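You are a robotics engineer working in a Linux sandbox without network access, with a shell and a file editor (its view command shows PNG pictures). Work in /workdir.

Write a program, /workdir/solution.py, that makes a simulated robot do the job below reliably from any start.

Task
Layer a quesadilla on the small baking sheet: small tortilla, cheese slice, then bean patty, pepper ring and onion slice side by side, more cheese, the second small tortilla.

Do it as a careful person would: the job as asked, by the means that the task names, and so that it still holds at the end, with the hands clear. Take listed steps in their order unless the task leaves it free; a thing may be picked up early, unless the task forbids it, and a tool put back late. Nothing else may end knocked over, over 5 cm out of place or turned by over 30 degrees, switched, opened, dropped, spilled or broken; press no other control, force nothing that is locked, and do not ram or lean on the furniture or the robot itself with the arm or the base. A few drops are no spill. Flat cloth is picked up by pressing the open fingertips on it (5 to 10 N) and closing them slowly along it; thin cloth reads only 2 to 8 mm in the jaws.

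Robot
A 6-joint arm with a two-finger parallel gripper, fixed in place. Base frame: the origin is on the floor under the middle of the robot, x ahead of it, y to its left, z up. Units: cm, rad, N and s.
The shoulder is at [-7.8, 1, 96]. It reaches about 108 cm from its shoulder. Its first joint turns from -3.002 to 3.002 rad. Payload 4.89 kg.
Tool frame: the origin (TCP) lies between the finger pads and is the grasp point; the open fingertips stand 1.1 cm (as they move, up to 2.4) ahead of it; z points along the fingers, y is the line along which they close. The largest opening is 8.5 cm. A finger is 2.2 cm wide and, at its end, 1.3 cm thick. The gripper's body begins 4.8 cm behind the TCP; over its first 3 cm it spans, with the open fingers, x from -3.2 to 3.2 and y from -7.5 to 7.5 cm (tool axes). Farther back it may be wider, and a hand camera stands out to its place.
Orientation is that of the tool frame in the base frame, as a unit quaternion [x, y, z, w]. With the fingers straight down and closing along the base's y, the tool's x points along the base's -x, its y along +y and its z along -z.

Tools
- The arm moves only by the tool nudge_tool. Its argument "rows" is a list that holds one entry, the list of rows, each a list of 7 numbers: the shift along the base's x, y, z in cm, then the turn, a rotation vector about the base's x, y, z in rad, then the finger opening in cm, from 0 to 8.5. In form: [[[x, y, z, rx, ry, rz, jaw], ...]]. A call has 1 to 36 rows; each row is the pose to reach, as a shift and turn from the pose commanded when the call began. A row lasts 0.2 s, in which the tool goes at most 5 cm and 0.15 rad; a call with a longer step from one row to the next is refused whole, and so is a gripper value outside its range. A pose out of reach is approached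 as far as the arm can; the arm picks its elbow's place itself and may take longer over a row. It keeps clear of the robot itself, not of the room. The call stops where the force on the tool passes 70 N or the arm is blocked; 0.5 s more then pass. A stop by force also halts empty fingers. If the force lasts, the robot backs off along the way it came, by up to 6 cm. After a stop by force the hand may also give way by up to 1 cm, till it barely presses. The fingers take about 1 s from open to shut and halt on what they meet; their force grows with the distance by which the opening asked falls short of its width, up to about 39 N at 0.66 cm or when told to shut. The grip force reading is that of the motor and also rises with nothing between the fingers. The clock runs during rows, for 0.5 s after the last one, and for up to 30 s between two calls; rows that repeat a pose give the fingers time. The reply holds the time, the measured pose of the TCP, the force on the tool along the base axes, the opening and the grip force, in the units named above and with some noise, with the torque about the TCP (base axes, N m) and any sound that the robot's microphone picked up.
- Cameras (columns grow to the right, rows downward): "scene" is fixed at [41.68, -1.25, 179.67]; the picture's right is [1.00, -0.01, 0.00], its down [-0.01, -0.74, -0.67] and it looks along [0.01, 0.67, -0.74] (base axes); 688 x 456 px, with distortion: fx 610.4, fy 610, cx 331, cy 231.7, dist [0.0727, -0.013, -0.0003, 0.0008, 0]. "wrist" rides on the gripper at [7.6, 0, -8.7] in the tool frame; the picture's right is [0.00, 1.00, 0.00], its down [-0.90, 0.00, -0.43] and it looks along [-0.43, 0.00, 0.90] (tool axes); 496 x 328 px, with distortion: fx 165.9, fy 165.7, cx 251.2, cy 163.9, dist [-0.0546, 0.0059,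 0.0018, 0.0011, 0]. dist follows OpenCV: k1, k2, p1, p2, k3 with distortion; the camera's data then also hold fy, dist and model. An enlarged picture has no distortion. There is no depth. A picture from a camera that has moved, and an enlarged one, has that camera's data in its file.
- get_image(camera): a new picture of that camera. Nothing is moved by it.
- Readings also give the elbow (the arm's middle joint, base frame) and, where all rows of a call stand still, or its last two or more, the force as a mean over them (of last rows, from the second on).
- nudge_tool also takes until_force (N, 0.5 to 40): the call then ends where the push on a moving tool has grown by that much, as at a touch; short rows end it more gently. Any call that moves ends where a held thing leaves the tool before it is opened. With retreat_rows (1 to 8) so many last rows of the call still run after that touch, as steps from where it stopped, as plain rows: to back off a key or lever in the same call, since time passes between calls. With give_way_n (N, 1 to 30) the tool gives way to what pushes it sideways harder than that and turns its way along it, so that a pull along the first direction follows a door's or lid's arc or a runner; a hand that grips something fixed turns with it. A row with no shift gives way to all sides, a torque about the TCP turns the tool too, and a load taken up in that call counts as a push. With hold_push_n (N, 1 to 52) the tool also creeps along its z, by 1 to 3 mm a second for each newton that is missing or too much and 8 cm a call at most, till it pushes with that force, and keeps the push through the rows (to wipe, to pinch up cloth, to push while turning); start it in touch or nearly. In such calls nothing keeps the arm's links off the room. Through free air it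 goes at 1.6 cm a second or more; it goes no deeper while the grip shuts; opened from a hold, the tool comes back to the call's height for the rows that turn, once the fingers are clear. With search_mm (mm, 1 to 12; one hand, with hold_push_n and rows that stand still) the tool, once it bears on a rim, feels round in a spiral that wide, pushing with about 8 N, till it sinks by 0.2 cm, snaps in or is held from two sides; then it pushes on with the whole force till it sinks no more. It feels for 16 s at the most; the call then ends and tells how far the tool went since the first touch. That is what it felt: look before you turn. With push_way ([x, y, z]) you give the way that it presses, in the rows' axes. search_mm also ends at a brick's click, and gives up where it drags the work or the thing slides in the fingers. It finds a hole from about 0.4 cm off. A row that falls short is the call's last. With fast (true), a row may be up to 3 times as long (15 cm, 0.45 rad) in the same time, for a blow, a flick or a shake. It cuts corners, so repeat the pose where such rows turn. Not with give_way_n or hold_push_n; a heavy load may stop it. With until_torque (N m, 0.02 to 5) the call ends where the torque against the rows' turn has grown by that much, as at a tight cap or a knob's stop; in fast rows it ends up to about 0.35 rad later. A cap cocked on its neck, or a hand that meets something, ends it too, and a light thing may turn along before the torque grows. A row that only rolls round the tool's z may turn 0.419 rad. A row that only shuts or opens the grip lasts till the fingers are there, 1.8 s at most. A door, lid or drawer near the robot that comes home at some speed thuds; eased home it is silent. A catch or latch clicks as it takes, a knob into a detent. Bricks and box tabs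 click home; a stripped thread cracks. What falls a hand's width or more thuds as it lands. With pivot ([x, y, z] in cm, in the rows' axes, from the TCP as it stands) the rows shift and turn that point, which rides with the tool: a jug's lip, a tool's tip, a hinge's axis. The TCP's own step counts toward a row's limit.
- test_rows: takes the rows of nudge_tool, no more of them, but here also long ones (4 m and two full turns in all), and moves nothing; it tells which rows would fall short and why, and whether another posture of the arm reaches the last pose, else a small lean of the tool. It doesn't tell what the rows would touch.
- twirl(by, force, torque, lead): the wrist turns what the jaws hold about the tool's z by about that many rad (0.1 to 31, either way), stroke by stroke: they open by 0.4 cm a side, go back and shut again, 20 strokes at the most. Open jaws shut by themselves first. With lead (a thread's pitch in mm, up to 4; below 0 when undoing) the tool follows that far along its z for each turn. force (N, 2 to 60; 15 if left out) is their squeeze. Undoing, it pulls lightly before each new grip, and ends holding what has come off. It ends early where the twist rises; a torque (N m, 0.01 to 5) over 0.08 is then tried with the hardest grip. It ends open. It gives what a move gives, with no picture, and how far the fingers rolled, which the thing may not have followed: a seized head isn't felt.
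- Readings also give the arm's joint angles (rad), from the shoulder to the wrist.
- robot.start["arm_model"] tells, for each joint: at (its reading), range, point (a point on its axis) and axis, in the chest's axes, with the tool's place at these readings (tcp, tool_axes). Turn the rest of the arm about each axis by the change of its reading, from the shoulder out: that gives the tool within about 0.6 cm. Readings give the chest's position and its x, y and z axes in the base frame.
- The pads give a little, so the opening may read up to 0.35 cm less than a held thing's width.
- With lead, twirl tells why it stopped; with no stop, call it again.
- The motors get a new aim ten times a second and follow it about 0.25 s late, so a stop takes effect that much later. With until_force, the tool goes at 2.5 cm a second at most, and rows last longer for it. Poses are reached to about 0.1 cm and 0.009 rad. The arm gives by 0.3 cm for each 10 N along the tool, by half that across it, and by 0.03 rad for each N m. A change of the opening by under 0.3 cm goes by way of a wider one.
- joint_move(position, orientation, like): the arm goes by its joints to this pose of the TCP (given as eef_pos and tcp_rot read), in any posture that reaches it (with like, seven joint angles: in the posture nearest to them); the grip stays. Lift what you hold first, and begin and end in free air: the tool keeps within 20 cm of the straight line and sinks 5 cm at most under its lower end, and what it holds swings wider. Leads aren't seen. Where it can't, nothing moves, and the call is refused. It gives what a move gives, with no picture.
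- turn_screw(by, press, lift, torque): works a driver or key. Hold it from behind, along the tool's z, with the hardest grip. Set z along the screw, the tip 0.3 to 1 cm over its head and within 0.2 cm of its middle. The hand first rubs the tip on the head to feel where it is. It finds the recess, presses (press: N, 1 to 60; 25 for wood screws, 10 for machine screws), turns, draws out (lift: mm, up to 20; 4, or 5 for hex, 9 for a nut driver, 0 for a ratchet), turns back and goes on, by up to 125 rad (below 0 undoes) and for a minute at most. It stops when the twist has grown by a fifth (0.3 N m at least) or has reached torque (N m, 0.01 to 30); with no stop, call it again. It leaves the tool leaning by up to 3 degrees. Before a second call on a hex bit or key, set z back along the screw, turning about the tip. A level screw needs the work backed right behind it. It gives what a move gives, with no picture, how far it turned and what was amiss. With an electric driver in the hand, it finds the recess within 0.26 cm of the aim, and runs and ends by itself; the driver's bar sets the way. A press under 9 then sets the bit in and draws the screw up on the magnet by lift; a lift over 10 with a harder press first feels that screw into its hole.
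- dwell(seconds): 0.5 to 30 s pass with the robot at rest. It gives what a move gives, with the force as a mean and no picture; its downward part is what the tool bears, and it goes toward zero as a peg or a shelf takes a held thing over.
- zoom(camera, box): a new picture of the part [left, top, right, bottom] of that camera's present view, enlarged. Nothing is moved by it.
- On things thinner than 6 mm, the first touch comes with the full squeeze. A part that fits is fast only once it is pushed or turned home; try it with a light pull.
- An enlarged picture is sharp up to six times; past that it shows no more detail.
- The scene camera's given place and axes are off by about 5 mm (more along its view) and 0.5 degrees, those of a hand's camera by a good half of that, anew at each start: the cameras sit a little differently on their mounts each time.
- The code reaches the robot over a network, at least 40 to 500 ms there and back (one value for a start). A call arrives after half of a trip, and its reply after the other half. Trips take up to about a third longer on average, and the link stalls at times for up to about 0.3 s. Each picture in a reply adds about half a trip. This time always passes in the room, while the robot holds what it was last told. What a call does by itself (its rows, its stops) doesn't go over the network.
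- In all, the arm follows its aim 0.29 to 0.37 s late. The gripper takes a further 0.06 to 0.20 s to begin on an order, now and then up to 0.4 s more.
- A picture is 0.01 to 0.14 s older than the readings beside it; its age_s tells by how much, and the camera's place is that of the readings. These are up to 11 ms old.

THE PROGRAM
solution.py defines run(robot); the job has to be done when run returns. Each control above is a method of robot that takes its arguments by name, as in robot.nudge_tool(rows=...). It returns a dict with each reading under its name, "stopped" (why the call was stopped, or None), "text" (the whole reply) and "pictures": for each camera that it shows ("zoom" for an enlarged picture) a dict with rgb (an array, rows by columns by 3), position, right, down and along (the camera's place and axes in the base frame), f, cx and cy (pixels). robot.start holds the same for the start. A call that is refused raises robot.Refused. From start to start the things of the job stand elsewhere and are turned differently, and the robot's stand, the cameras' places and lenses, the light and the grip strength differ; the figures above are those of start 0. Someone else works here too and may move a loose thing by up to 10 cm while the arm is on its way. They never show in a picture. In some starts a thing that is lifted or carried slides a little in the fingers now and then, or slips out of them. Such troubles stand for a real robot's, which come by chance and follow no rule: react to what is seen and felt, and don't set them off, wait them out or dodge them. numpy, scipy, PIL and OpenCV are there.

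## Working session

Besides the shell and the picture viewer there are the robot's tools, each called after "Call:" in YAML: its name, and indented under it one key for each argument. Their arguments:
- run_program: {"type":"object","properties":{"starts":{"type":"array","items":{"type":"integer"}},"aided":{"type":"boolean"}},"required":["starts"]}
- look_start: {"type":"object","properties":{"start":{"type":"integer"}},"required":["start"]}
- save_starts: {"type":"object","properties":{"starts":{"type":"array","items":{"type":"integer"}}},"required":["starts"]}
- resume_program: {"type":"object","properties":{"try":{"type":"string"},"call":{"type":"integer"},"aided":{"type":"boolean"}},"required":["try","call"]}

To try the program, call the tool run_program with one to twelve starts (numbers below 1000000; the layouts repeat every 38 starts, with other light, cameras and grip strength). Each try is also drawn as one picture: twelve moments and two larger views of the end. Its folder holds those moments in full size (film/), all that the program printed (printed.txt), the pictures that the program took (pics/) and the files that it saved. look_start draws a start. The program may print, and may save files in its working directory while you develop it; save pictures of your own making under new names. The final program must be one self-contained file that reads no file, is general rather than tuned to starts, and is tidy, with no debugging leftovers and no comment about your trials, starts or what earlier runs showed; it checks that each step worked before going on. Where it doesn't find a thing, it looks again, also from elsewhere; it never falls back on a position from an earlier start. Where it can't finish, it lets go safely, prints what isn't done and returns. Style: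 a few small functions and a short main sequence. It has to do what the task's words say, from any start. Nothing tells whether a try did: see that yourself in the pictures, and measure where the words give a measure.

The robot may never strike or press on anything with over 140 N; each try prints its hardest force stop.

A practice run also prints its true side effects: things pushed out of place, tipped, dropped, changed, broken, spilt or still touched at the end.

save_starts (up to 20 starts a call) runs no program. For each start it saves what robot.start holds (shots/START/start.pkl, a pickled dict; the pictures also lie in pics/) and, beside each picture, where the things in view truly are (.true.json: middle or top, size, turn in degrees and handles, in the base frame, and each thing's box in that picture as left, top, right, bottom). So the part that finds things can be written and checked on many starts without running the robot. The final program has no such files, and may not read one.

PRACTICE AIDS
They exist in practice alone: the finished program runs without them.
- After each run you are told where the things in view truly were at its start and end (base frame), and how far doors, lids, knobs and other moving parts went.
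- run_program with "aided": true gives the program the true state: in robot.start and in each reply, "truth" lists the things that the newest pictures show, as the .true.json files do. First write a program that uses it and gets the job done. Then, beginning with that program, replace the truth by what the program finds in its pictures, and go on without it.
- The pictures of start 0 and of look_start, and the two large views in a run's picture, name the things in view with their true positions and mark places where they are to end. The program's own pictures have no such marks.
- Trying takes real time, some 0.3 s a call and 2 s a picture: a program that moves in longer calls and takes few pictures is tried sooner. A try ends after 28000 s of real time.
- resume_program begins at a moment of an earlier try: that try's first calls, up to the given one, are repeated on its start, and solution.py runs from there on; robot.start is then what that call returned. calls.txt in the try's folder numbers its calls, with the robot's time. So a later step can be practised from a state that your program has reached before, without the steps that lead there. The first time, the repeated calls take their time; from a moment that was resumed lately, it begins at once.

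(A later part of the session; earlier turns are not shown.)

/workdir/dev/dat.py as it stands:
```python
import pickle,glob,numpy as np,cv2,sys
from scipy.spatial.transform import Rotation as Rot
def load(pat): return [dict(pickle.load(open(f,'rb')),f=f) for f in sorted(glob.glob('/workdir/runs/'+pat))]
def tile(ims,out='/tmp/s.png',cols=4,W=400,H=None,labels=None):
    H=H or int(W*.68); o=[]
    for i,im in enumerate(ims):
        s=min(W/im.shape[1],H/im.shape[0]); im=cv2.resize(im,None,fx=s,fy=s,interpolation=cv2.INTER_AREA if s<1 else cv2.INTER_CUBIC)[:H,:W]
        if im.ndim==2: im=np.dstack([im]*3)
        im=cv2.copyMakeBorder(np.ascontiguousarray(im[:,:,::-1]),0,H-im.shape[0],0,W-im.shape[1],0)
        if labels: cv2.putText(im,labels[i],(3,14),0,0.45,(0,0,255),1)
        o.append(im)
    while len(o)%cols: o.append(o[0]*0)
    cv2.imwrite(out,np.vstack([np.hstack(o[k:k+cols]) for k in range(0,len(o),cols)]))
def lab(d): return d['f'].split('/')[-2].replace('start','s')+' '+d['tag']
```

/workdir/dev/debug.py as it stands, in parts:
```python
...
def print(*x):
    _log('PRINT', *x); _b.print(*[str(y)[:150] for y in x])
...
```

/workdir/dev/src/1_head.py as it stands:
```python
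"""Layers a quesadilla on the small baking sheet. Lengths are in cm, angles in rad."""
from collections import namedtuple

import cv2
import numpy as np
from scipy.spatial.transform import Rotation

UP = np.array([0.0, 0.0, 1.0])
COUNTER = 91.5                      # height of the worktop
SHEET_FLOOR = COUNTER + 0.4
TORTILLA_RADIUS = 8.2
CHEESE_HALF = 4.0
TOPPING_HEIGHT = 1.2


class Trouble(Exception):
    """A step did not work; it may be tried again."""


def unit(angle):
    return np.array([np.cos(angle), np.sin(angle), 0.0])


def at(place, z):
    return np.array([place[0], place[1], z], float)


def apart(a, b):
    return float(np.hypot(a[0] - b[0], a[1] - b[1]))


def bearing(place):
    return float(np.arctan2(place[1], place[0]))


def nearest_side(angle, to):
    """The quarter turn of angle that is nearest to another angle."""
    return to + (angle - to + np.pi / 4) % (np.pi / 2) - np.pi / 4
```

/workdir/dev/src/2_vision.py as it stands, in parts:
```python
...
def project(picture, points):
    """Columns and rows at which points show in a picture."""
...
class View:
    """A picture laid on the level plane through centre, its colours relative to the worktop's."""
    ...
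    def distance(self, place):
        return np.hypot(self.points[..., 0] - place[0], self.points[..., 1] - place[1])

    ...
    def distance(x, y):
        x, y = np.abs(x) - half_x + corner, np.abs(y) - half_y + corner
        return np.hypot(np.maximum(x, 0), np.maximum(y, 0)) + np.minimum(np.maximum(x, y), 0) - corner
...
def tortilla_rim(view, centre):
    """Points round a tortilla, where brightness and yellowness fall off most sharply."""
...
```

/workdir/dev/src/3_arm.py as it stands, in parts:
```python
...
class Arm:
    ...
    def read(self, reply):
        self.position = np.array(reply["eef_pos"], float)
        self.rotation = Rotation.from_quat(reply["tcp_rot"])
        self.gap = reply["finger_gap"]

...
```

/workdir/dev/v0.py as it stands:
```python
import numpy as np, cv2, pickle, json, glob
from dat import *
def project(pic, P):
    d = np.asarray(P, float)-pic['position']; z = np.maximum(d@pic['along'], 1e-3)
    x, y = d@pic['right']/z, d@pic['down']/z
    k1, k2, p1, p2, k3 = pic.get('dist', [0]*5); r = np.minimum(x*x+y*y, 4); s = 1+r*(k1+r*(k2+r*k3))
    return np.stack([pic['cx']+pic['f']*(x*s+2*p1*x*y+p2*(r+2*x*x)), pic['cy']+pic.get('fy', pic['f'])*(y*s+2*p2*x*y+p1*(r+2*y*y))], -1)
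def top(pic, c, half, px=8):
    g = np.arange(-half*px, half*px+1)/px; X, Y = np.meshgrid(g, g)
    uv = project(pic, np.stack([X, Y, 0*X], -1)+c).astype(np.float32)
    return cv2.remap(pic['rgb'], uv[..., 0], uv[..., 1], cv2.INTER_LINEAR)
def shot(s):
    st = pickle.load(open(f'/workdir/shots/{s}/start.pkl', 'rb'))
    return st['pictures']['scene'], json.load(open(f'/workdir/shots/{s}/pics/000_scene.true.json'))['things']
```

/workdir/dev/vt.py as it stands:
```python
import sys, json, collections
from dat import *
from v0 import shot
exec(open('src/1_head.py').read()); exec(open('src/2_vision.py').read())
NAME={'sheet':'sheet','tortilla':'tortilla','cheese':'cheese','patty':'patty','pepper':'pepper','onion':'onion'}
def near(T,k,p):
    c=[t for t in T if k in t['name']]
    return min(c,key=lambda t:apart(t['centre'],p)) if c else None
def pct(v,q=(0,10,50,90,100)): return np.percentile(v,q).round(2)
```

View /tmp/s.png

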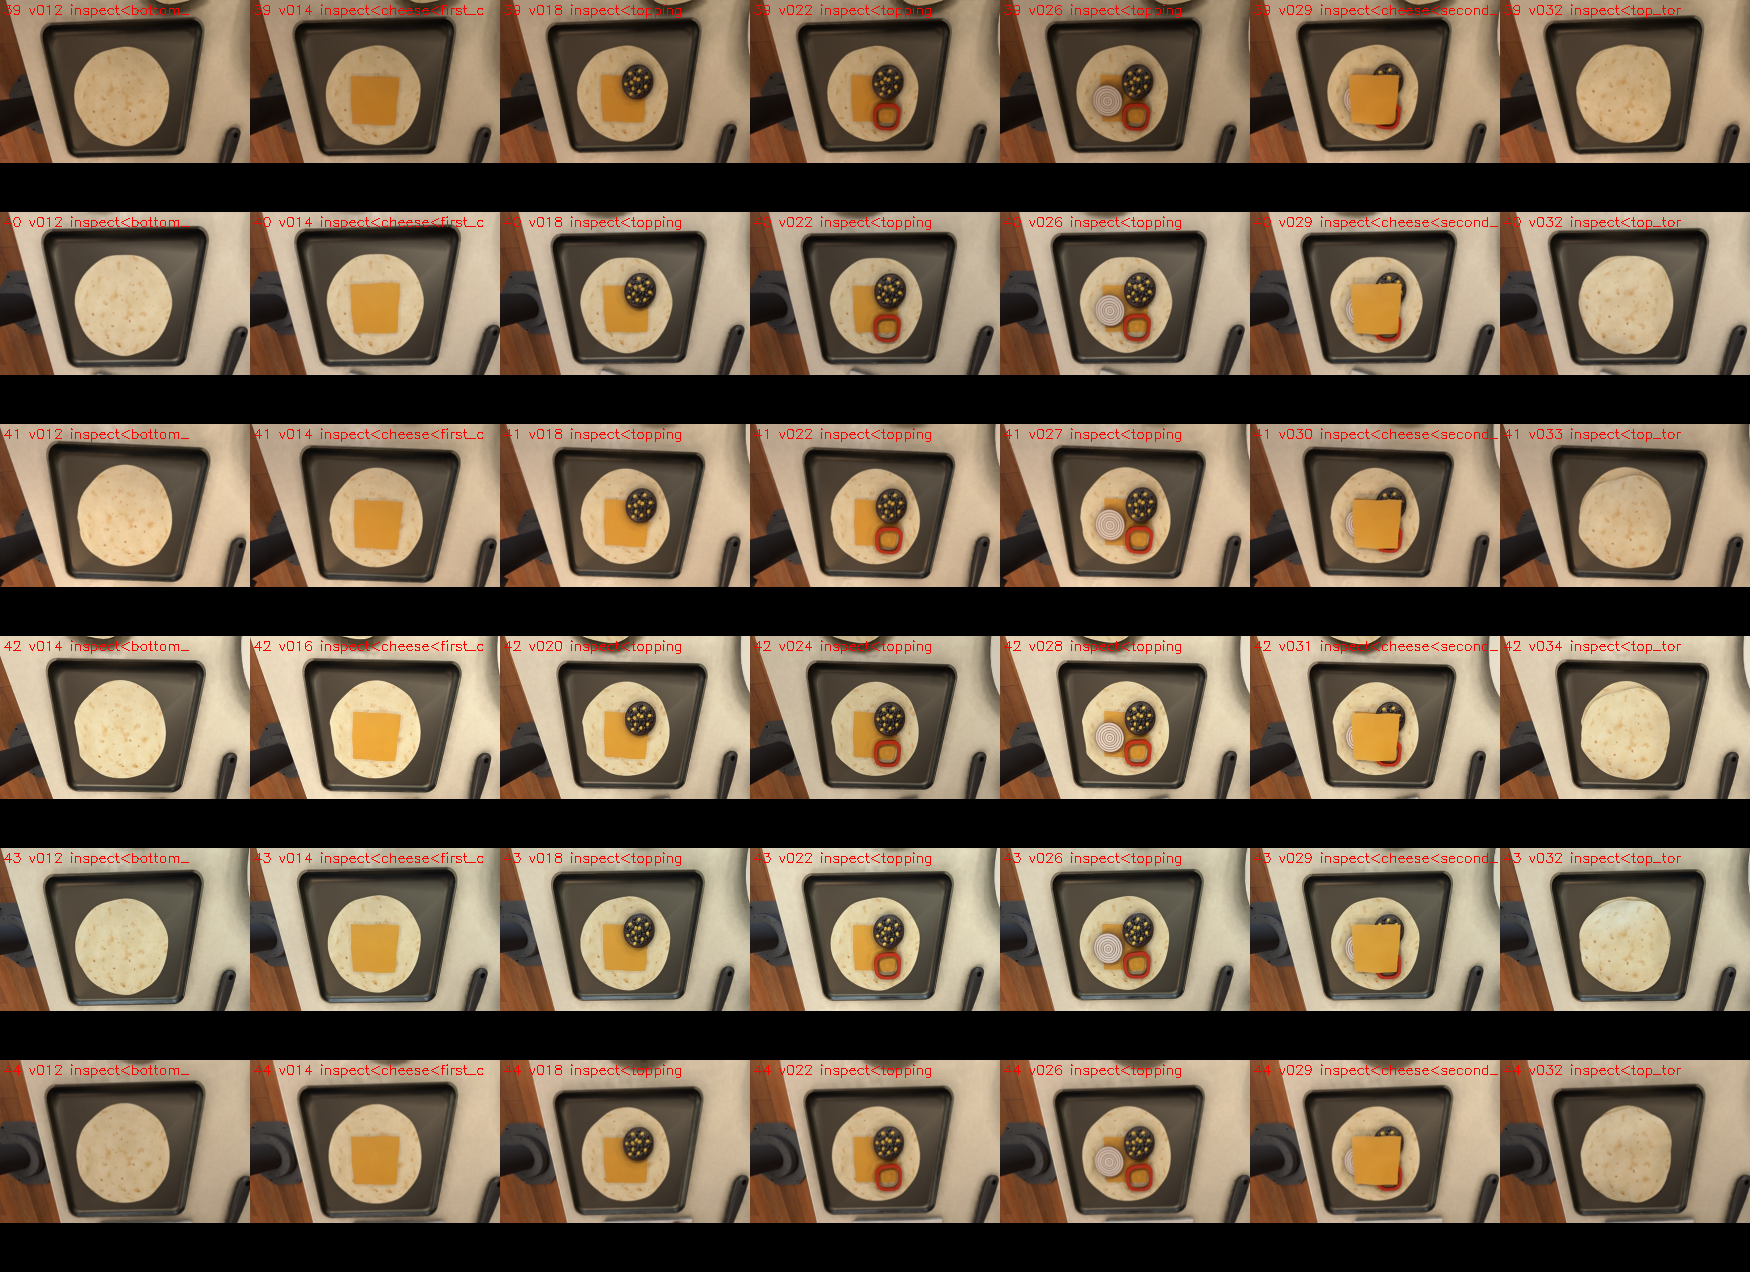

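Call:
run_program:
  starts: [45,46,47,48,49,50,51,52,53,54,55,56]

```text
start 45: the program ran to its end; ended at 260 s after 155 calls; force stops 0; side effects: none; picture: runs/023_start45/film.png
truly, at the start (base frame, cm): small tortilla middle [23.3, 76.1, 93.3]; small tortilla middle [23.8, 76.4, 93.5]; cheese slice middle [48.2, 40.8, 93.0]; cheese slice middle [54.2, 33.3, 93.0]; red pepper ring middle [58.0, 50.6, 93.5], turned -31.0 degrees; onion slice middle [57.6, 42.2, 93.5], turned -51.0 degrees; black bean patty middle [65.9, 40.8, 93.5], turned -51.0 degrees; small baking sheet middle [37.4, 59.7, 92.3], turned -42.0 degrees; chopping board middle [56.6, 41.4, 92.2], turned -51.0 degrees
truly, at the end (base frame, cm): small tortilla middle [37.5, 58.8, 93.2]; small tortilla middle [37.4, 58.9, 92.0]; small baking sheet middle [37.4, 59.7, 92.3], turned -42.0 degrees; chopping board middle [56.8, 41.5, 92.2], turned -51.0 degrees
The quesadilla is layered.

start 46: the program ran to its end; ended at 281 s after 170 calls; force stops 0; side effects: none; picture: runs/023_start46/film.png
truly, at the start (base frame, cm): small tortilla middle [32.8, 86.1, 93.3]; small tortilla middle [33.3, 86.5, 93.5]; cheese slice middle [58.5, 51.7, 93.0]; cheese slice middle [62.0, 42.8, 93.0]; red pepper ring middle [70.8, 58.1, 93.5], turned -49.0 degrees; onion slice middle [67.9, 50.2, 93.5], turned -69.0 degrees; black bean patty middle [75.4, 46.4, 93.5], turned -69.0 degrees; small baking sheet middle [48.6, 68.2, 92.3], turned -47.0 degrees
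truly, at the end (base frame, cm): small tortilla middle [48.6, 68.0, 93.3]; small tortilla middle [48.2, 67.9, 92.0]; small baking sheet middle [48.6, 68.2, 92.3], turned -47.0 degrees
truly, parts that move: narrow cupboard drawer slides from 0 (shut) to 475 (open) mm: 0 at the start, 0 to 0 on the way, 0 at the end
The quesadilla is layered.

start 47: the program ran to its end; ended at 267 s after 388 calls; force stops 0; side effects: none; picture: runs/023_start47/film.png
truly, at the start (base frame, cm): small tortilla middle [20.3, 70.3, 93.3]; small tortilla middle [20.9, 70.4, 93.5]; cheese slice middle [51.8, 35.4, 93.0]; cheese slice middle [57.8, 27.9, 93.0]; red pepper ring middle [61.7, 45.2, 93.5], turned -32.0 degrees; onion slice middle [61.2, 36.7, 93.5], turned -52.0 degrees; black bean patty middle [69.5, 35.3, 93.5], turned -52.0 degrees; small baking sheet middle [40.7, 51.8, 92.3], turned -47.0 degrees; chopping board middle [60.3, 36.0, 92.2], turned -52.0 degrees
truly, at the end (base frame, cm): small tortilla middle [20.3, 70.3, 93.3]; small tortilla middle [20.9, 70.4, 93.5]; cheese slice middle [51.8, 35.4, 93.0]; cheese slice middle [57.8, 27.9, 93.0]; red pepper ring middle [61.7, 45.2, 93.5], turned -32.0 degrees; onion slice middle [61.2, 36.7, 93.5], turned -52.0 degrees; black bean patty middle [69.5, 35.3, 93.5], turned -52.0 degrees; small baking sheet middle [40.7, 51.8, 92.3], turned -47.0 degrees; chopping board middle [60.3, 36.0, 92.2], turned -52.0 degrees
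truly, parts that move: narrow cupboard drawer slides from 0 (shut) to 475 (open) mm: 0 at the start, 0 to 0 on the way, 0 at the end
Trouble: the tortilla is nowhere to be seen
Trouble: the tortilla is nowhere to be seen
Trouble: the tortilla is nowhere to be seen
Trouble: the tortilla is nowhere to be seen
Not done: bottom tortilla, first cheese slice, bean patty, pepper ring, onion slice, second cheese slice, top tortilla

start 48: the program ran to its end; ended at 304 s after 177 calls; force stops 0; side effects: none; picture: runs/023_start48/film.png
truly, at the start (base frame, cm): small tortilla middle [35.1, 69.3, 93.3]; small tortilla middle [35.4, 69.9, 93.5]; cheese slice middle [62.1, 29.9, 93.0]; cheese slice middle [68.2, 22.4, 93.0]; red pepper ring middle [71.9, 39.8, 93.5], turned -31.0 degrees; onion slice middle [71.5, 31.3, 93.5], turned -51.0 degrees; black bean patty middle [79.8, 30.0, 93.5], turned -51.0 degrees; small baking sheet middle [52.6, 50.4, 92.3], turned -43.0 degrees; chopping board middle [70.6, 30.6, 92.2], turned -51.0 degrees
truly, at the end (base frame, cm): small tortilla middle [52.3, 50.0, 93.3]; small tortilla middle [52.0, 49.9, 92.0]; small baking sheet middle [52.6, 50.4, 92.3], turned -43.0 degrees; chopping board middle [70.6, 30.6, 92.2], turned -51.0 degrees
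The quesadilla is layered.

start 49: the program ran to its end; ended at 267 s after 155 calls; force stops 0; side effects: none; picture: runs/023_start49/film.png
truly, at the start (base frame, cm): small tortilla middle [30.6, 71.9, 93.3]; small tortilla middle [30.8, 72.5, 93.5]; cheese slice middle [56.0, 35.5, 93.0]; cheese slice middle [62.9, 28.8, 93.0]; red pepper ring middle [64.6, 46.4, 93.5], turned -24.0 degrees; onion slice middle [65.2, 38.0, 93.5], turned -44.0 degrees; black bean patty middle [73.6, 37.6, 93.5], turned -44.0 degrees; small baking sheet middle [48.1, 53.9, 92.3], turned -50.0 degrees; round board middle [30.7, 72.2, 92.4], turned -18.0 degrees
truly, at the end (base frame, cm): small tortilla middle [47.6, 54.2, 93.2]; small tortilla middle [47.8, 53.7, 92.0]; small baking sheet middle [48.1, 53.9, 92.3], turned -50.0 degrees; round board middle [30.7, 72.2, 92.4], turned -18.0 degrees
The quesadilla is layered.

start 50: the program ran to its end; ended at 491 s after 544 calls; force stops 0; side effects: none; picture: runs/023_start50/film.png
truly, at the start (base frame, cm): small tortilla middle [34.0, 67.1, 93.3]; small tortilla middle [34.3, 67.6, 93.5]; cheese slice middle [61.1, 32.0, 93.0]; cheese slice middle [68.2, 25.6, 93.0]; red pepper ring middle [69.2, 43.2, 93.5], turned -22.0 degrees; onion slice middle [70.1, 34.9, 93.5], turned -42.0 degrees; black bean patty middle [78.6, 34.8, 93.5], turned -42.0 degrees; small baking sheet middle [52.4, 50.8, 92.3], turned -41.0 degrees
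truly, at the end (base frame, cm): small tortilla middle [52.6, 50.9, 92.0]; small tortilla middle [51.7, 50.0, 92.2]; cheese slice middle [52.6, 50.9, 93.8]; cheese slice middle [52.5, 50.8, 92.4]; red pepper ring middle [56.5, 50.6, 93.1], turned -80.0 degrees; onion slice middle [50.7, 48.6, 93.1], turned -20.0 degrees; black bean patty middle [51.9, 54.6, 93.1], turned -15.0 degrees; small baking sheet middle [52.4, 50.8, 92.3], turned -41.0 degrees; round board middle [34.1, 67.4, 92.4], turned -22.0 degrees
Trouble: the tortilla is nowhere to be seen
Trouble: the tortilla is nowhere to be seen
Trouble: the tortilla is nowhere to be seen
Trouble: the tortilla is nowhere to be seen
Not done: top tortilla

start 51: the program ran to its end; ended at 309 s after 171 calls; force stops 0; side effects: none; picture: runs/023_start51/film.png
truly, at the start (base frame, cm): small tortilla middle [24.0, 69.6, 93.3]; small tortilla middle [24.5, 69.8, 93.5]; cheese slice middle [53.1, 41.6, 93.0]; cheese slice middle [58.5, 33.6, 93.0]; red pepper ring middle [63.7, 50.6, 93.5], turned -36.0 degrees; onion slice middle [62.6, 42.2, 93.5], turned -56.0 degrees; black bean patty middle [70.8, 40.1, 93.5], turned -56.0 degrees; small baking sheet middle [42.7, 56.3, 92.3], turned -47.0 degrees
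truly, at the end (base frame, cm): small tortilla middle [41.6, 56.5, 93.3]; small tortilla middle [42.1, 55.8, 92.0]; small baking sheet middle [42.7, 56.3, 92.3], turned -47.0 degrees; round board middle [24.3, 69.7, 92.4], turned -69.0 degrees
The quesadilla is layered.

start 52: the program ran to its end; ended at 222 s after 152 calls; force stops 0; side effects: q tortilla on the floor; picture: runs/023_start52/film.png
truly, at the start (base frame, cm): small tortilla middle [16.2, 75.6, 93.3]; small tortilla middle [16.6, 76.1, 93.5]; cheese slice middle [45.1, 43.2, 93.0]; cheese slice middle [51.4, 36.0, 93.0]; red pepper ring middle [54.5, 53.5, 93.5], turned -29.0 degrees; onion slice middle [54.4, 45.0, 93.5], turned -49.0 degrees; black bean patty middle [62.8, 44.0, 93.5], turned -49.0 degrees; small baking sheet middle [36.3, 65.1, 92.3], turned -35.0 degrees; chopping board middle [53.5, 44.2, 92.2], turned -49.0 degrees
truly, at the end (base frame, cm): small tortilla middle [14.6, 73.1, 93.0]; small tortilla middle [9.4, 66.1, 0.1]; cheese slice middle [45.1, 43.2, 93.0]; cheese slice middle [51.4, 36.0, 93.0]; red pepper ring middle [54.5, 53.5, 93.5], turned -29.0 degrees; onion slice middle [54.4, 45.0, 93.5], turned -49.0 degrees; black bean patty middle [62.8, 44.0, 93.5], turned -49.0 degrees; small baking sheet middle [36.3, 65.1, 92.3], turned -35.0 degrees; chopping board middle [53.5, 44.2, 92.2], turned -49.0 degrees
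Trouble: the fingertips touched nothing
Trouble: the top tortilla does not slide
Trouble: the top tortilla does not slide
Trouble: the fingertips touched nothing
Not done: bottom tortilla, first cheese slice, bean patty, pepper ring, onion slice, second cheese slice, top tortilla

start 53: the program ran to its end; ended at 313 s after 170 calls; force stops 0; side effects: none; picture: runs/023_start53/film.png
truly, at the start (base frame, cm): small tortilla middle [36.0, 79.2, 93.3]; small tortilla middle [36.6, 79.3, 93.5]; cheese slice middle [60.7, 40.9, 93.0]; cheese slice middle [63.6, 31.8, 93.0]; red pepper ring middle [73.4, 46.5, 93.5], turned -52.0 degrees; onion slice middle [70.0, 38.8, 93.5], turned -72.0 degrees; black bean patty middle [77.3, 34.5, 93.5], turned -72.0 degrees; small baking sheet middle [50.6, 58.0, 92.3], turned -40.0 degrees
truly, at the end (base frame, cm): small tortilla middle [50.3, 57.8, 93.2]; small tortilla middle [50.5, 57.3, 92.0]; small baking sheet middle [50.6, 58.0, 92.3], turned -40.0 degrees
The quesadilla is layered.

start 54: the program ran to its end; ended at 522 s after 473 calls; force stops 0; side effects: none; picture: runs/023_start54/film.png
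truly, at the start (base frame, cm): small tortilla middle [32.4, 75.9, 93.3]; small tortilla middle [32.6, 76.4, 93.5]; cheese slice middle [58.1, 44.7, 93.0]; cheese slice middle [62.3, 36.1, 93.0]; red pepper ring middle [69.9, 52.0, 93.5], turned -44.0 degrees; onion slice middle [67.6, 43.9, 93.5], turned -64.0 degrees; black bean patty middle [75.4, 40.6, 93.5], turned -64.0 degrees; small baking sheet middle [49.2, 62.5, 92.3], turned -42.0 degrees
truly, at the end (base frame, cm): small tortilla middle [49.4, 63.6, 92.0]; small tortilla middle [48.1, 62.7, 92.2]; cheese slice middle [49.3, 63.3, 93.8]; cheese slice middle [49.2, 63.3, 92.4]; red pepper ring middle [53.1, 62.9, 93.1], turned -92.0 degrees; onion slice middle [47.2, 61.1, 93.1], turned -51.0 degrees; black bean patty middle [48.7, 67.2, 93.1], turned -45.0 degrees; small baking sheet middle [49.2, 62.5, 92.3], turned -42.0 degrees
truly, parts that move: narrow cupboard drawer slides from 0 (shut) to 475 (open) mm: 0 at the start, 0 to 0 on the way, 0 at the end; blender pulse key slides from 0 (shut) to 2 (open) mm: -0 at the start, -0 to -0 on the way, -0 at the end; blender power key slides from 0 (shut) to 2 (open) mm: -0 at the start, -0 to -0 on the way, -0 at the end
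Trouble: the tortilla is nowhere to be seen
Trouble: the tortilla is nowhere to be seen
Trouble: the tortilla is nowhere to be seen
Trouble: the tortilla is nowhere to be seen
Not done: top tortilla

start 55: the program ran to its end; ended at 483 s after 490 calls; force stops 0; side effects: none; picture: runs/023_start55/film.png
truly, at the start (base frame, cm): small tortilla middle [28.7, 79.5, 93.3]; small tortilla middle [29.0, 80.1, 93.5]; cheese slice middle [57.8, 44.4, 93.0]; cheese slice middle [62.5, 36.0, 93.0]; red pepper ring middle [69.2, 52.4, 93.5], turned -41.0 degrees; onion slice middle [67.3, 44.2, 93.5], turned -61.0 degrees; black bean patty middle [75.3, 41.4, 93.5], turned -61.0 degrees; small baking sheet middle [46.4, 61.2, 92.3], turned -40.0 degrees
truly, at the end (base frame, cm): small tortilla middle [47.0, 61.8, 92.0]; small tortilla middle [45.9, 60.7, 92.2]; cheese slice middle [46.8, 61.6, 92.4]; cheese slice middle [46.8, 61.7, 93.8]; red pepper ring middle [50.7, 61.6, 93.1], turned -83.0 degrees; onion slice middle [45.1, 59.3, 93.1], turned -44.0 degrees; black bean patty middle [46.0, 65.3, 93.1], turned -39.0 degrees; small baking sheet middle [46.4, 61.2, 92.3], turned -40.0 degrees; round board middle [28.9, 79.8, 92.4], turned -23.0 degrees
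truly, parts that move: blender pulse key slides from 0 (shut) to 2 (open) mm: -0 at the start, -0 to -0 on the way, -0 at the end
Trouble: the tortilla is nowhere to be seen
Trouble: the tortilla is nowhere to be seen
Trouble: the tortilla is nowhere to be seen
Trouble: the tortilla is nowhere to be seen
Not done: top tortilla

start 56: the program ran to its end; ended at 268 s after 163 calls; force stops 0; side effects: none; picture: runs/023_start56/film.png
truly, at the start (base frame, cm): small tortilla middle [34.5, 81.4, 93.3]; small tortilla middle [34.8, 81.8, 93.5]; cheese slice middle [60.4, 48.3, 93.0]; cheese slice middle [65.2, 40.0, 93.0]; red pepper ring middle [71.6, 56.5, 93.5], turned -40.0 degrees; onion slice middle [69.9, 48.2, 93.5], turned -60.0 degrees; black bean patty middle [77.9, 45.5, 93.5], turned -60.0 degrees; small baking sheet middle [48.2, 63.1, 92.3], turned -42.0 degrees
truly, at the end (base frame, cm): small tortilla middle [48.2, 62.4, 93.3]; small tortilla middle [47.8, 62.4, 92.0]; small baking sheet middle [48.2, 63.1, 92.3], turned -42.0 degrees
truly, parts that move: narrow cupboard drawer slides from 0 (shut) to 475 (open) mm: 0 at the start, 0 to 0 on the way, 0 at the end; left wide cupboard door turns from 0 (shut) to 108 (open) degrees: 0 at the start, 0 to 0 on the way, 0 at the end
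The quesadilla is layered.
```

```bash
cd /workdir/runs; for s in 50 54 55 52; do echo == $s; grep -E "tortilla|EDGE|drag" 023_start$s/log.txt | grep -v "AIM\|#.*look" | head -$([ $s = 52 ] && echo 26 || echo 17) | cut -c1-135; done; echo == 47; grep FIT 023_start47/log.txt | sed -n 6,12p
```

```text
== 50
  FIT v7 overview<guesses<find<bottom_torti tortilla [34.87 67.41 93.3 ] 0 q 0.81 
  FIT v8 find<bottom_tortilla<_run_code<_ru tortilla [34.24 67.28 93.3 ] 0 q 0.84 
#18 drag<bottom_tortilla<_run_code<_ru t 27.4 [31.63, 64.41, 96.95] F [0.6, 0.4, 0.3] gap 0.32 0.1  
#19 touch_down<drag<bottom_tortilla<_r t 29.8 [31.63, 64.42, 96.24] F [-0.2, -0.3, -0.5] gap 0.32 0.0 stopped in row 9: the force on th
#20 drag<bottom_tortilla<_run_code<_ru t 32.2 [30.5, 63.14, 96.18] F [0.2, 1.4, 2.3] gap 0.28 0.1  
#21 drag<bottom_tortilla<_run_code<_ru t 33.3 [30.49, 63.08, 101.12] F [0.0, -1.0, 0.4] gap 0.31 0.0  
  FIT v10 find<bottom_tortilla<_run_code<_ru tortilla [33.87 66.91 93.3 ] 0 q 0.79 
#26 drag<bottom_tortilla<_run_code<_ru t 36.5 [31.1, 63.95, 96.77] F [-0.6, 0.4, -0.8] gap 0.34 0.2  
#27 touch_down<drag<bottom_tortilla<_r t 38.8 [31.11, 63.98, 96.25] F [0.6, 0.7, 0.2] gap 0.34 0.0 stopped in row 9: the force on the t
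#28 drag<bottom_tortilla<_run_code<_ru t 39.9 [30.9, 63.68, 96.21] F [0.8, 0.6, 1.3] gap 0.28 0.1  
#29 drag<bottom_tortilla<_run_code<_ru t 40.9 [30.91, 63.64, 101.1] F [0.9, -0.1, 0.6] gap 0.32 0.1  
  FIT v12 find<bottom_tortilla<_run_code<_ru tortilla [33.87 66.91 93.3 ] 0 q 0.76 
  EDGE [27.96 60.38 93.3 ] 48.0 []
#41 drape<drape<bottom_tortilla<_run_c t 69.8 [61.16, 60.48, 110.98] F [0.2, -0.9, 0.3] gap 0.38 2.7  
#42 drape<drape<bottom_tortilla<_run_c t 77.9 [47.58, 45.48, 96.81] F [-0.5, -0.3, -0.3] gap 0.38 2.8  
#43 drape<drape<bottom_tortilla<_run_c t 78.8 [47.25, 45.03, 96.19] F [0.2, -0.6, -0.1] gap 0.38 2.8  
#44 drape<drape<bottom_tortilla<_run_c t 80.3 [47.55, 45.35, 96.7] F [-0.6, -0.1, 0.5] gap 1.5 0.1  
== 54
  FIT v7 overview<guesses<find<bottom_torti tortilla [31.17 75.78 93.3 ] 0 q 0.59 
  FIT v8 find<bottom_tortilla<_run_code<_ru tortilla [32.8 75.4 93.3] 0 q 0.41 
#19 drag<bottom_tortilla<_run_code<_ru t 30.7 [30.32, 73.08, 96.83] F [-0.3, -0.3, -0.3] gap 0.33 0.1  
#20 touch_down<drag<bottom_tortilla<_r t 33.2 [30.3, 73.15, 96.24] F [-0.7, 0.1, 0.0] gap 0.33 0.0 stopped in row 9: the force on the t
#21 drag<bottom_tortilla<_run_code<_ru t 35.9 [29.08, 71.83, 96.22] F [-0.3, 0.2, 2.5] gap 0.3 0.1  
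#22 drag<bottom_tortilla<_run_code<_ru t 37.1 [29.17, 71.86, 101.22] F [0.5, -0.3, 0.4] gap 0.29 0.0  
  FIT v10 find<bottom_tortilla<_run_code<_ru tortilla [33.3  74.03 93.3 ] 0 q 0.37 
#27 drag<bottom_tortilla<_run_code<_ru t 41.1 [30.16, 71.98, 96.94] F [0.8, 0.5, -0.5] gap 0.49 0.0  
#28 touch_down<drag<bottom_tortilla<_r t 43.6 [30.27, 72.04, 96.29] F [0.1, -0.3, 1.3] gap 0.49 0.1 stopped in row 9: the force on the 
#29 drag<bottom_tortilla<_run_code<_ru t 44.8 [30.04, 71.85, 96.23] F [0.6, -0.3, 3.3] gap 0.45 0.1  
#30 drag<bottom_tortilla<_run_code<_ru t 46.1 [30.04, 71.79, 101.14] F [-0.4, -0.1, 0.6] gap 0.45 0.0  
  FIT v12 find<bottom_tortilla<_run_code<_ru tortilla [33.42 73.78 93.3 ] 0 q 0.37 
  EDGE [27.14 68.47 93.3 ] 48.0 []
#42 drape<drape<bottom_tortilla<_run_c t 71.7 [58.08, 72.2, 111.16] F [-0.6, 0.3, -0.3] gap 0.41 36.8  
#43 drape<drape<bottom_tortilla<_run_c t 79.7 [44.49, 57.11, 96.74] F [-0.4, -0.1, -0.3] gap 0.41 36.6  
#44 drape<drape<bottom_tortilla<_run_c t 80.7 [44.1, 56.76, 96.27] F [-0.2, -0.2, -0.8] gap 0.41 36.7  
#45 drape<drape<bottom_tortilla<_run_c t 82.4 [44.41, 56.98, 96.65] F [0.5, -0.7, -0.8] gap 1.5 0.2  
== 55
  FIT v7 overview<guesses<find<bottom_torti tortilla [29.43 80.92 93.3 ] 0 q 0.73 
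  FIT v8 find<bottom_tortilla<_run_code<_ru tortilla [29.06 79.8  93.3 ] 0 q 0.87 
#19 drag<bottom_tortilla<_run_code<_ru t 30.0 [26.61, 76.8, 96.81] F [0.0, 0.3, -0.1] gap 0.48 0.1  
#20 touch_down<drag<bottom_tortilla<_r t 32.3 [26.67, 76.76, 96.29] F [0.9, -0.1, 0.0] gap 0.41 0.1 stopped in row 9: the force on the 
#21 drag<bottom_tortilla<_run_code<_ru t 34.9 [25.6, 75.42, 96.25] F [0.3, 1.3, 2.3] gap 0.41 0.1  
#22 drag<bottom_tortilla<_run_code<_ru t 36.0 [25.59, 75.41, 101.25] F [0.5, -0.2, 0.5] gap 0.49 0.1  
  FIT v10 find<bottom_tortilla<_run_code<_ru tortilla [28.68 79.3  93.3 ] 0 q 0.84 
#27 drag<bottom_tortilla<_run_code<_ru t 40.3 [26.21, 76.24, 96.84] F [-0.3, 0.0, -0.3] gap 0.43 0.0  
#28 touch_down<drag<bottom_tortilla<_r t 42.4 [26.19, 76.25, 96.29] F [0.0, -0.2, -0.1] gap 0.43 0.0 stopped in row 8: the force on the
#29 drag<bottom_tortilla<_run_code<_ru t 43.5 [25.98, 76.0, 96.26] F [1.3, -0.1, 2.1] gap 0.43 0.0  
#30 drag<bottom_tortilla<_run_code<_ru t 44.6 [25.97, 75.99, 101.14] F [-1.2, -0.3, 0.1] gap 0.43 0.2  
  FIT v12 find<bottom_tortilla<_run_code<_ru tortilla [28.68 79.17 93.3 ] 0 q 0.81 
  EDGE [23.3  72.46 93.3 ] 52.0 []
#42 drape<drape<bottom_tortilla<_run_c t 74.5 [54.45, 71.45, 111.04] F [0.8, -0.2, -0.5] gap 0.49 8.8  
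#43 drape<drape<bottom_tortilla<_run_c t 82.5 [41.99, 55.48, 96.71] F [1.0, -0.1, -1.2] gap 0.49 8.7  
#44 drape<drape<bottom_tortilla<_run_c t 83.5 [41.96, 55.44, 96.67] F [8.1, 14.3, 9.6] gap 0.49 10.6  
#45 drape<drape<bottom_tortilla<_run_c t 85.1 [41.96, 55.38, 96.57] F [-0.6, -1.3, -0.2] gap 1.51 0.0  
== 52
  FIT v7 overview<guesses<find<bottom_torti tortilla [16.98 75.38 93.3 ] 0 q 0.66 
  FIT v8 find<bottom_tortilla<_run_code<_ru tortilla [16.6  75.88 93.3 ] 0 q 0.81 
#18 drag<bottom_tortilla<_run_code<_ru t 33.8 [14.2, 72.34, 96.91] F [-0.2, 0.3, 1.0] gap 0.37 0.1  
#19 touch_down<drag<bottom_tortilla<_r t 36.4 [14.01, 72.28, 96.26] F [0.2, -0.2, -0.2] gap 0.32 0.1 stopped in row 9: the force on the
#20 drag<bottom_tortilla<_run_code<_ru t 39.1 [12.99, 70.87, 96.21] F [-0.3, 0.3, 2.5] gap 0.32 0.0  
#21 drag<bottom_tortilla<_run_code<_ru t 40.4 [13.01, 70.93, 101.21] F [-0.1, 0.0, 0.0] gap 0.37 0.1  
  FIT v10 find<bottom_tortilla<_run_code<_ru tortilla [16.23 75.38 93.3 ] 0 q 0.76 
#26 drag<bottom_tortilla<_run_code<_ru t 45.0 [13.84, 71.84, 96.65] F [-0.1, 0.5, 0.4] gap 0.47 0.0  
#27 touch_down<drag<bottom_tortilla<_r t 47.5 [13.86, 71.83, 96.34] F [0.4, -0.5, 1.0] gap 0.47 0.1 stopped in row 8: the force on the 
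#28 drag<bottom_tortilla<_run_code<_ru t 49.2 [13.44, 71.21, 96.28] F [0.8, 0.9, 0.6] gap 0.47 0.2  
#29 drag<bottom_tortilla<_run_code<_ru t 50.6 [13.55, 71.16, 101.18] F [-0.7, 0.0, -0.7] gap 0.47 0.1  
  FIT v12 find<bottom_tortilla<_run_code<_ru tortilla [16.23 75.38 93.3 ] 0 q 0.71 
#34 drag<bottom_tortilla<_run_code<_ru t 55.3 [13.8, 71.85, 96.93] F [0.4, 0.4, -0.5] gap 0.48 0.2  
#35 touch_down<drag<bottom_tortilla<_r t 57.6 [13.78, 71.84, 96.27] F [0.4, 0.7, 1.3] gap 0.48 0.1 stopped in row 8: the force on the t
#36 drag<bottom_tortilla<_run_code<_ru t 59.4 [13.36, 71.34, 96.25] F [0.4, 1.0, 1.7] gap 0.44 0.0  
#37 drag<bottom_tortilla<_run_code<_ru t 60.7 [13.35, 71.33, 101.23] F [0.0, -0.2, 0.8] gap 0.49 0.1  
  FIT v14 find<bottom_tortilla<_run_code<_ru tortilla [16.23 75.38 93.3 ] 0 q 0.67 
  EDGE [10.73 67.39 93.3 ] 56.0 []
  FIT v16 find<bottom_tortilla<_run_code<_ru tortilla [16.23 75.38 93.3 ] 0 q 0.67 
#52 drag<bottom_tortilla<_run_code<_ru t 81.5 [13.47, 71.16, 96.98] F [0.0, -1.4, -0.3] gap 0.5 0.0  
#53 touch_down<drag<bottom_tortilla<_r t 84.0 [13.41, 71.25, 96.28] F [-0.8, -0.3, 1.2] gap 0.46 0.0 stopped in row 8: the force on the
#54 drag<bottom_tortilla<_run_code<_ru t 86.7 [12.34, 69.8, 96.06] F [-0.5, -0.4, 0.5] gap 0.47 0.1  
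#55 drag<bottom_tortilla<_run_code<_ru t 88.1 [12.42, 69.76, 101.06] F [0.5, 0.4, 0.4] gap 0.47 0.1  
  FIT v18 find<bottom_tortilla<_run_code<_ru tortilla [16.23 75.38 93.3 ] 0 q 0.63 
#60 drag<bottom_tortilla<_run_code<_ru t 92.8 [13.2, 70.91, 96.79] F [-0.2, -0.1, -0.2] gap 0.48 0.1  
#61 touch_down<drag<bottom_tortilla<_r t 95.4 [13.14, 71.01, 96.29] F [-0.2, 0.6, 1.0] gap 0.48 0.0 stopped in row 9: the force on the 
== 47
  FIT v6 find<prepare<_run_code<_run_module sheet [41.19 51.73 93.  ] 44 q 0.53 
  FIT v7 overview<guesses<find<bottom_torti tortilla [56.69 26.85 93.3 ] 0 q 0.15 
  FIT v8 find<bottom_tortilla<_run_code<_ru tortilla [46.94 23.48 93.3 ] 0 q 0.19 
  FIT v9 find<bottom_tortilla<_run_code<_ru tortilla [53.57 65.73 93.3 ] 0 q 0.17 
  FIT v10 overview<guesses<find<bottom_torti tortilla [56.57 26.85 93.3 ] 0 q 0.15 
  FIT v11 find<bottom_tortilla<_run_code<_ru tortilla [40.81 40.64 93.3 ] 0 q 0.17 
  FIT v12 find<bottom_tortilla<_run_code<_ru tortilla [55.38 53.86 93.3 ] 0 q 0.12 
```

```bash
cd /workdir/dev; python - <<'E'
exec(open('vt.py').read())
ims=[];L=[]
for s in [50,54,55,52,47,48]:
    D=[d for d in load(f'023_start{s}/v*.pkl') if 'tortilla_edge' in d['tag'] or (s==47 and 'bottom' in d['tag'])][:4]
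    for d in D:
        V=View(d['pic'],d['white'],d['centre'],12)
        col,row=(a.astype(np.float32) for a in project(d['pic'],V.points))
        im=cv2.remap(d['pic']['rgb'],col,row,1); im=cv2.resize(im,None,fx=2,fy=2,interpolation=cv2.INTER_CUBIC)
        rim=tortilla_rim(V,d['centre'])
        for p in rim[::2]: cv2.circle(im,tuple(((p-V.points[0,0])[:2]*16).astype(int)),1,(255,0,0),-1)
        ims.append(im[::-1].copy()); L.append(f"{s} {d['f'][-8:-4]}")
tile(ims,cols=6,W=300,H=300,labels=L)
E
```

```text
(no output)
```

View /tmp/s.png

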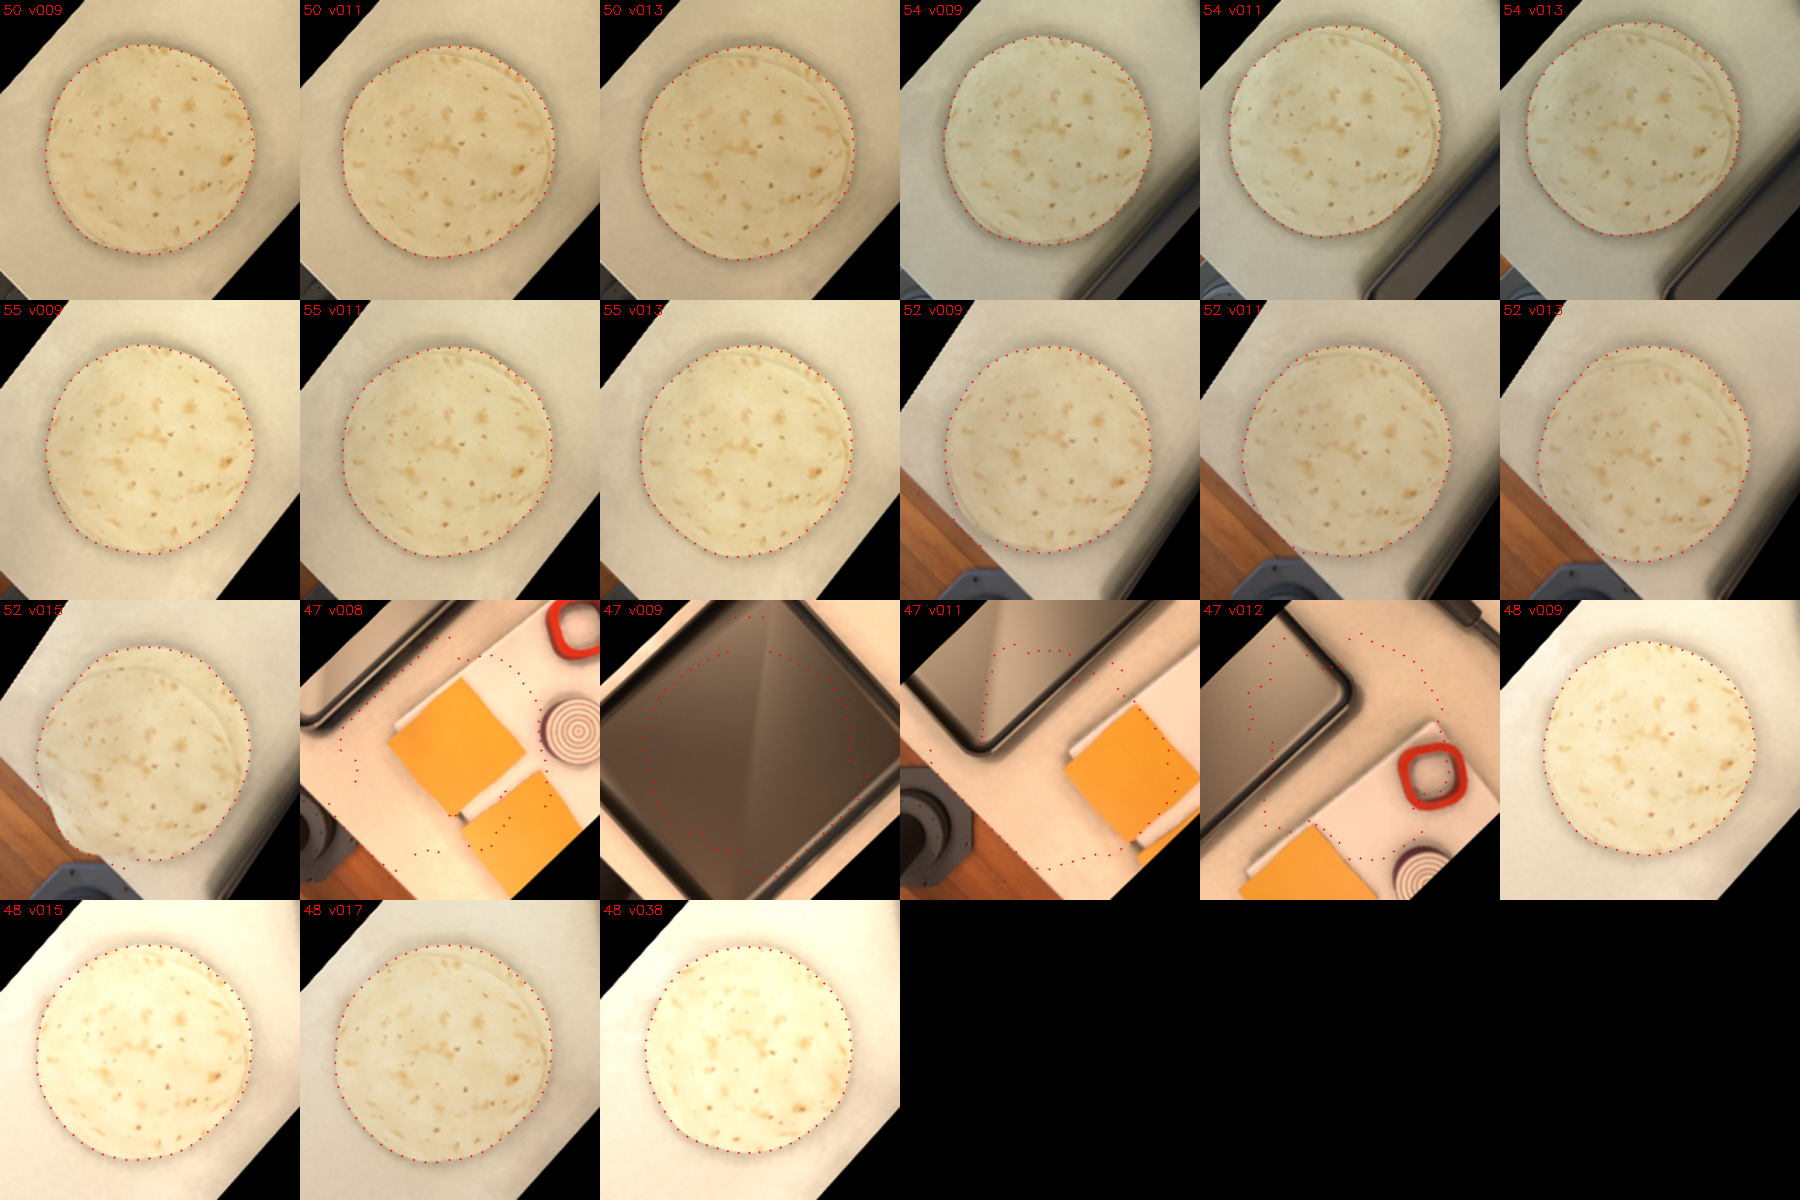

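```bash
cd /workdir/dev; python - <<'E'
exec(open('vt.py').read())
ims=[];L=[]
for s in [47,48,54,46]:
    fs=sorted(glob.glob(f'/workdir/runs/023_start{s}/pics/*.png')); 
    print([f.split('/')[-1] for f in fs[:4]])
    for f in [f for f in fs if 'scene' in f][:1]+[f for f in fs if 'wrist' in f][:2]: ims.append(cv2.imread(f)[:,:,::-1]); L.append(str(s))
    D=load(f'023_start{s}/v*.pkl'); print(s,D[0]['white'])
    T={47:(20.5,70.3),48:(35,69),54:(32,76),46:(33,86)}[s]
    d=min(D,key=lambda d:apart(d['centre'],T)); ims.append(d['pic']['rgb']); L.append(d['f'][-8:])
    V=View(d['pic'],d['white'],at(T,93.3),12); r=V.distance(T)
    for m in [(r<7)&V.seen,(r>9.5)&(r<11)&V.seen]: print('  ',[np.median(x[m]).round(2) for x in (V.light,V.red,V.yellow)])
tile(ims,cols=4,W=420,labels=L)
E
```

```text
['000_scene.png', '000_wrist.png', '004_wrist.png', '005_zoom.png']
47 [259. 258. 226.]
   [np.float32(-0.02), np.float32(0.02), np.float32(0.12)]
   [np.float32(-0.04), np.float32(0.04), np.float32(0.06)]
['000_scene.png', '000_wrist.png', '004_wrist.png', '005_zoom.png']
48 [258. 248. 212.]
   [np.float32(-0.0), np.float32(0.0), np.float32(0.05)]
   [np.float32(-0.03), np.float32(0.03), np.float32(-0.02)]
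['000_scene.png', '000_wrist.png', '005_wrist.png', '006_zoom.png']
54 [190. 183. 163.]
   [np.float32(-0.05), np.float32(0.02), np.float32(0.11)]
   [np.float32(-0.07), np.float32(0.01), np.float32(0.06)]
['000_scene.png', '000_wrist.png', '006_wrist.png', '007_zoom.png']
46 [232. 216. 187.]
   [np.float32(0.05), np.float32(0.01), np.float32(0.08)]
   [np.float32(0.03), np.float32(-0.01), np.float32(-0.0)]
```

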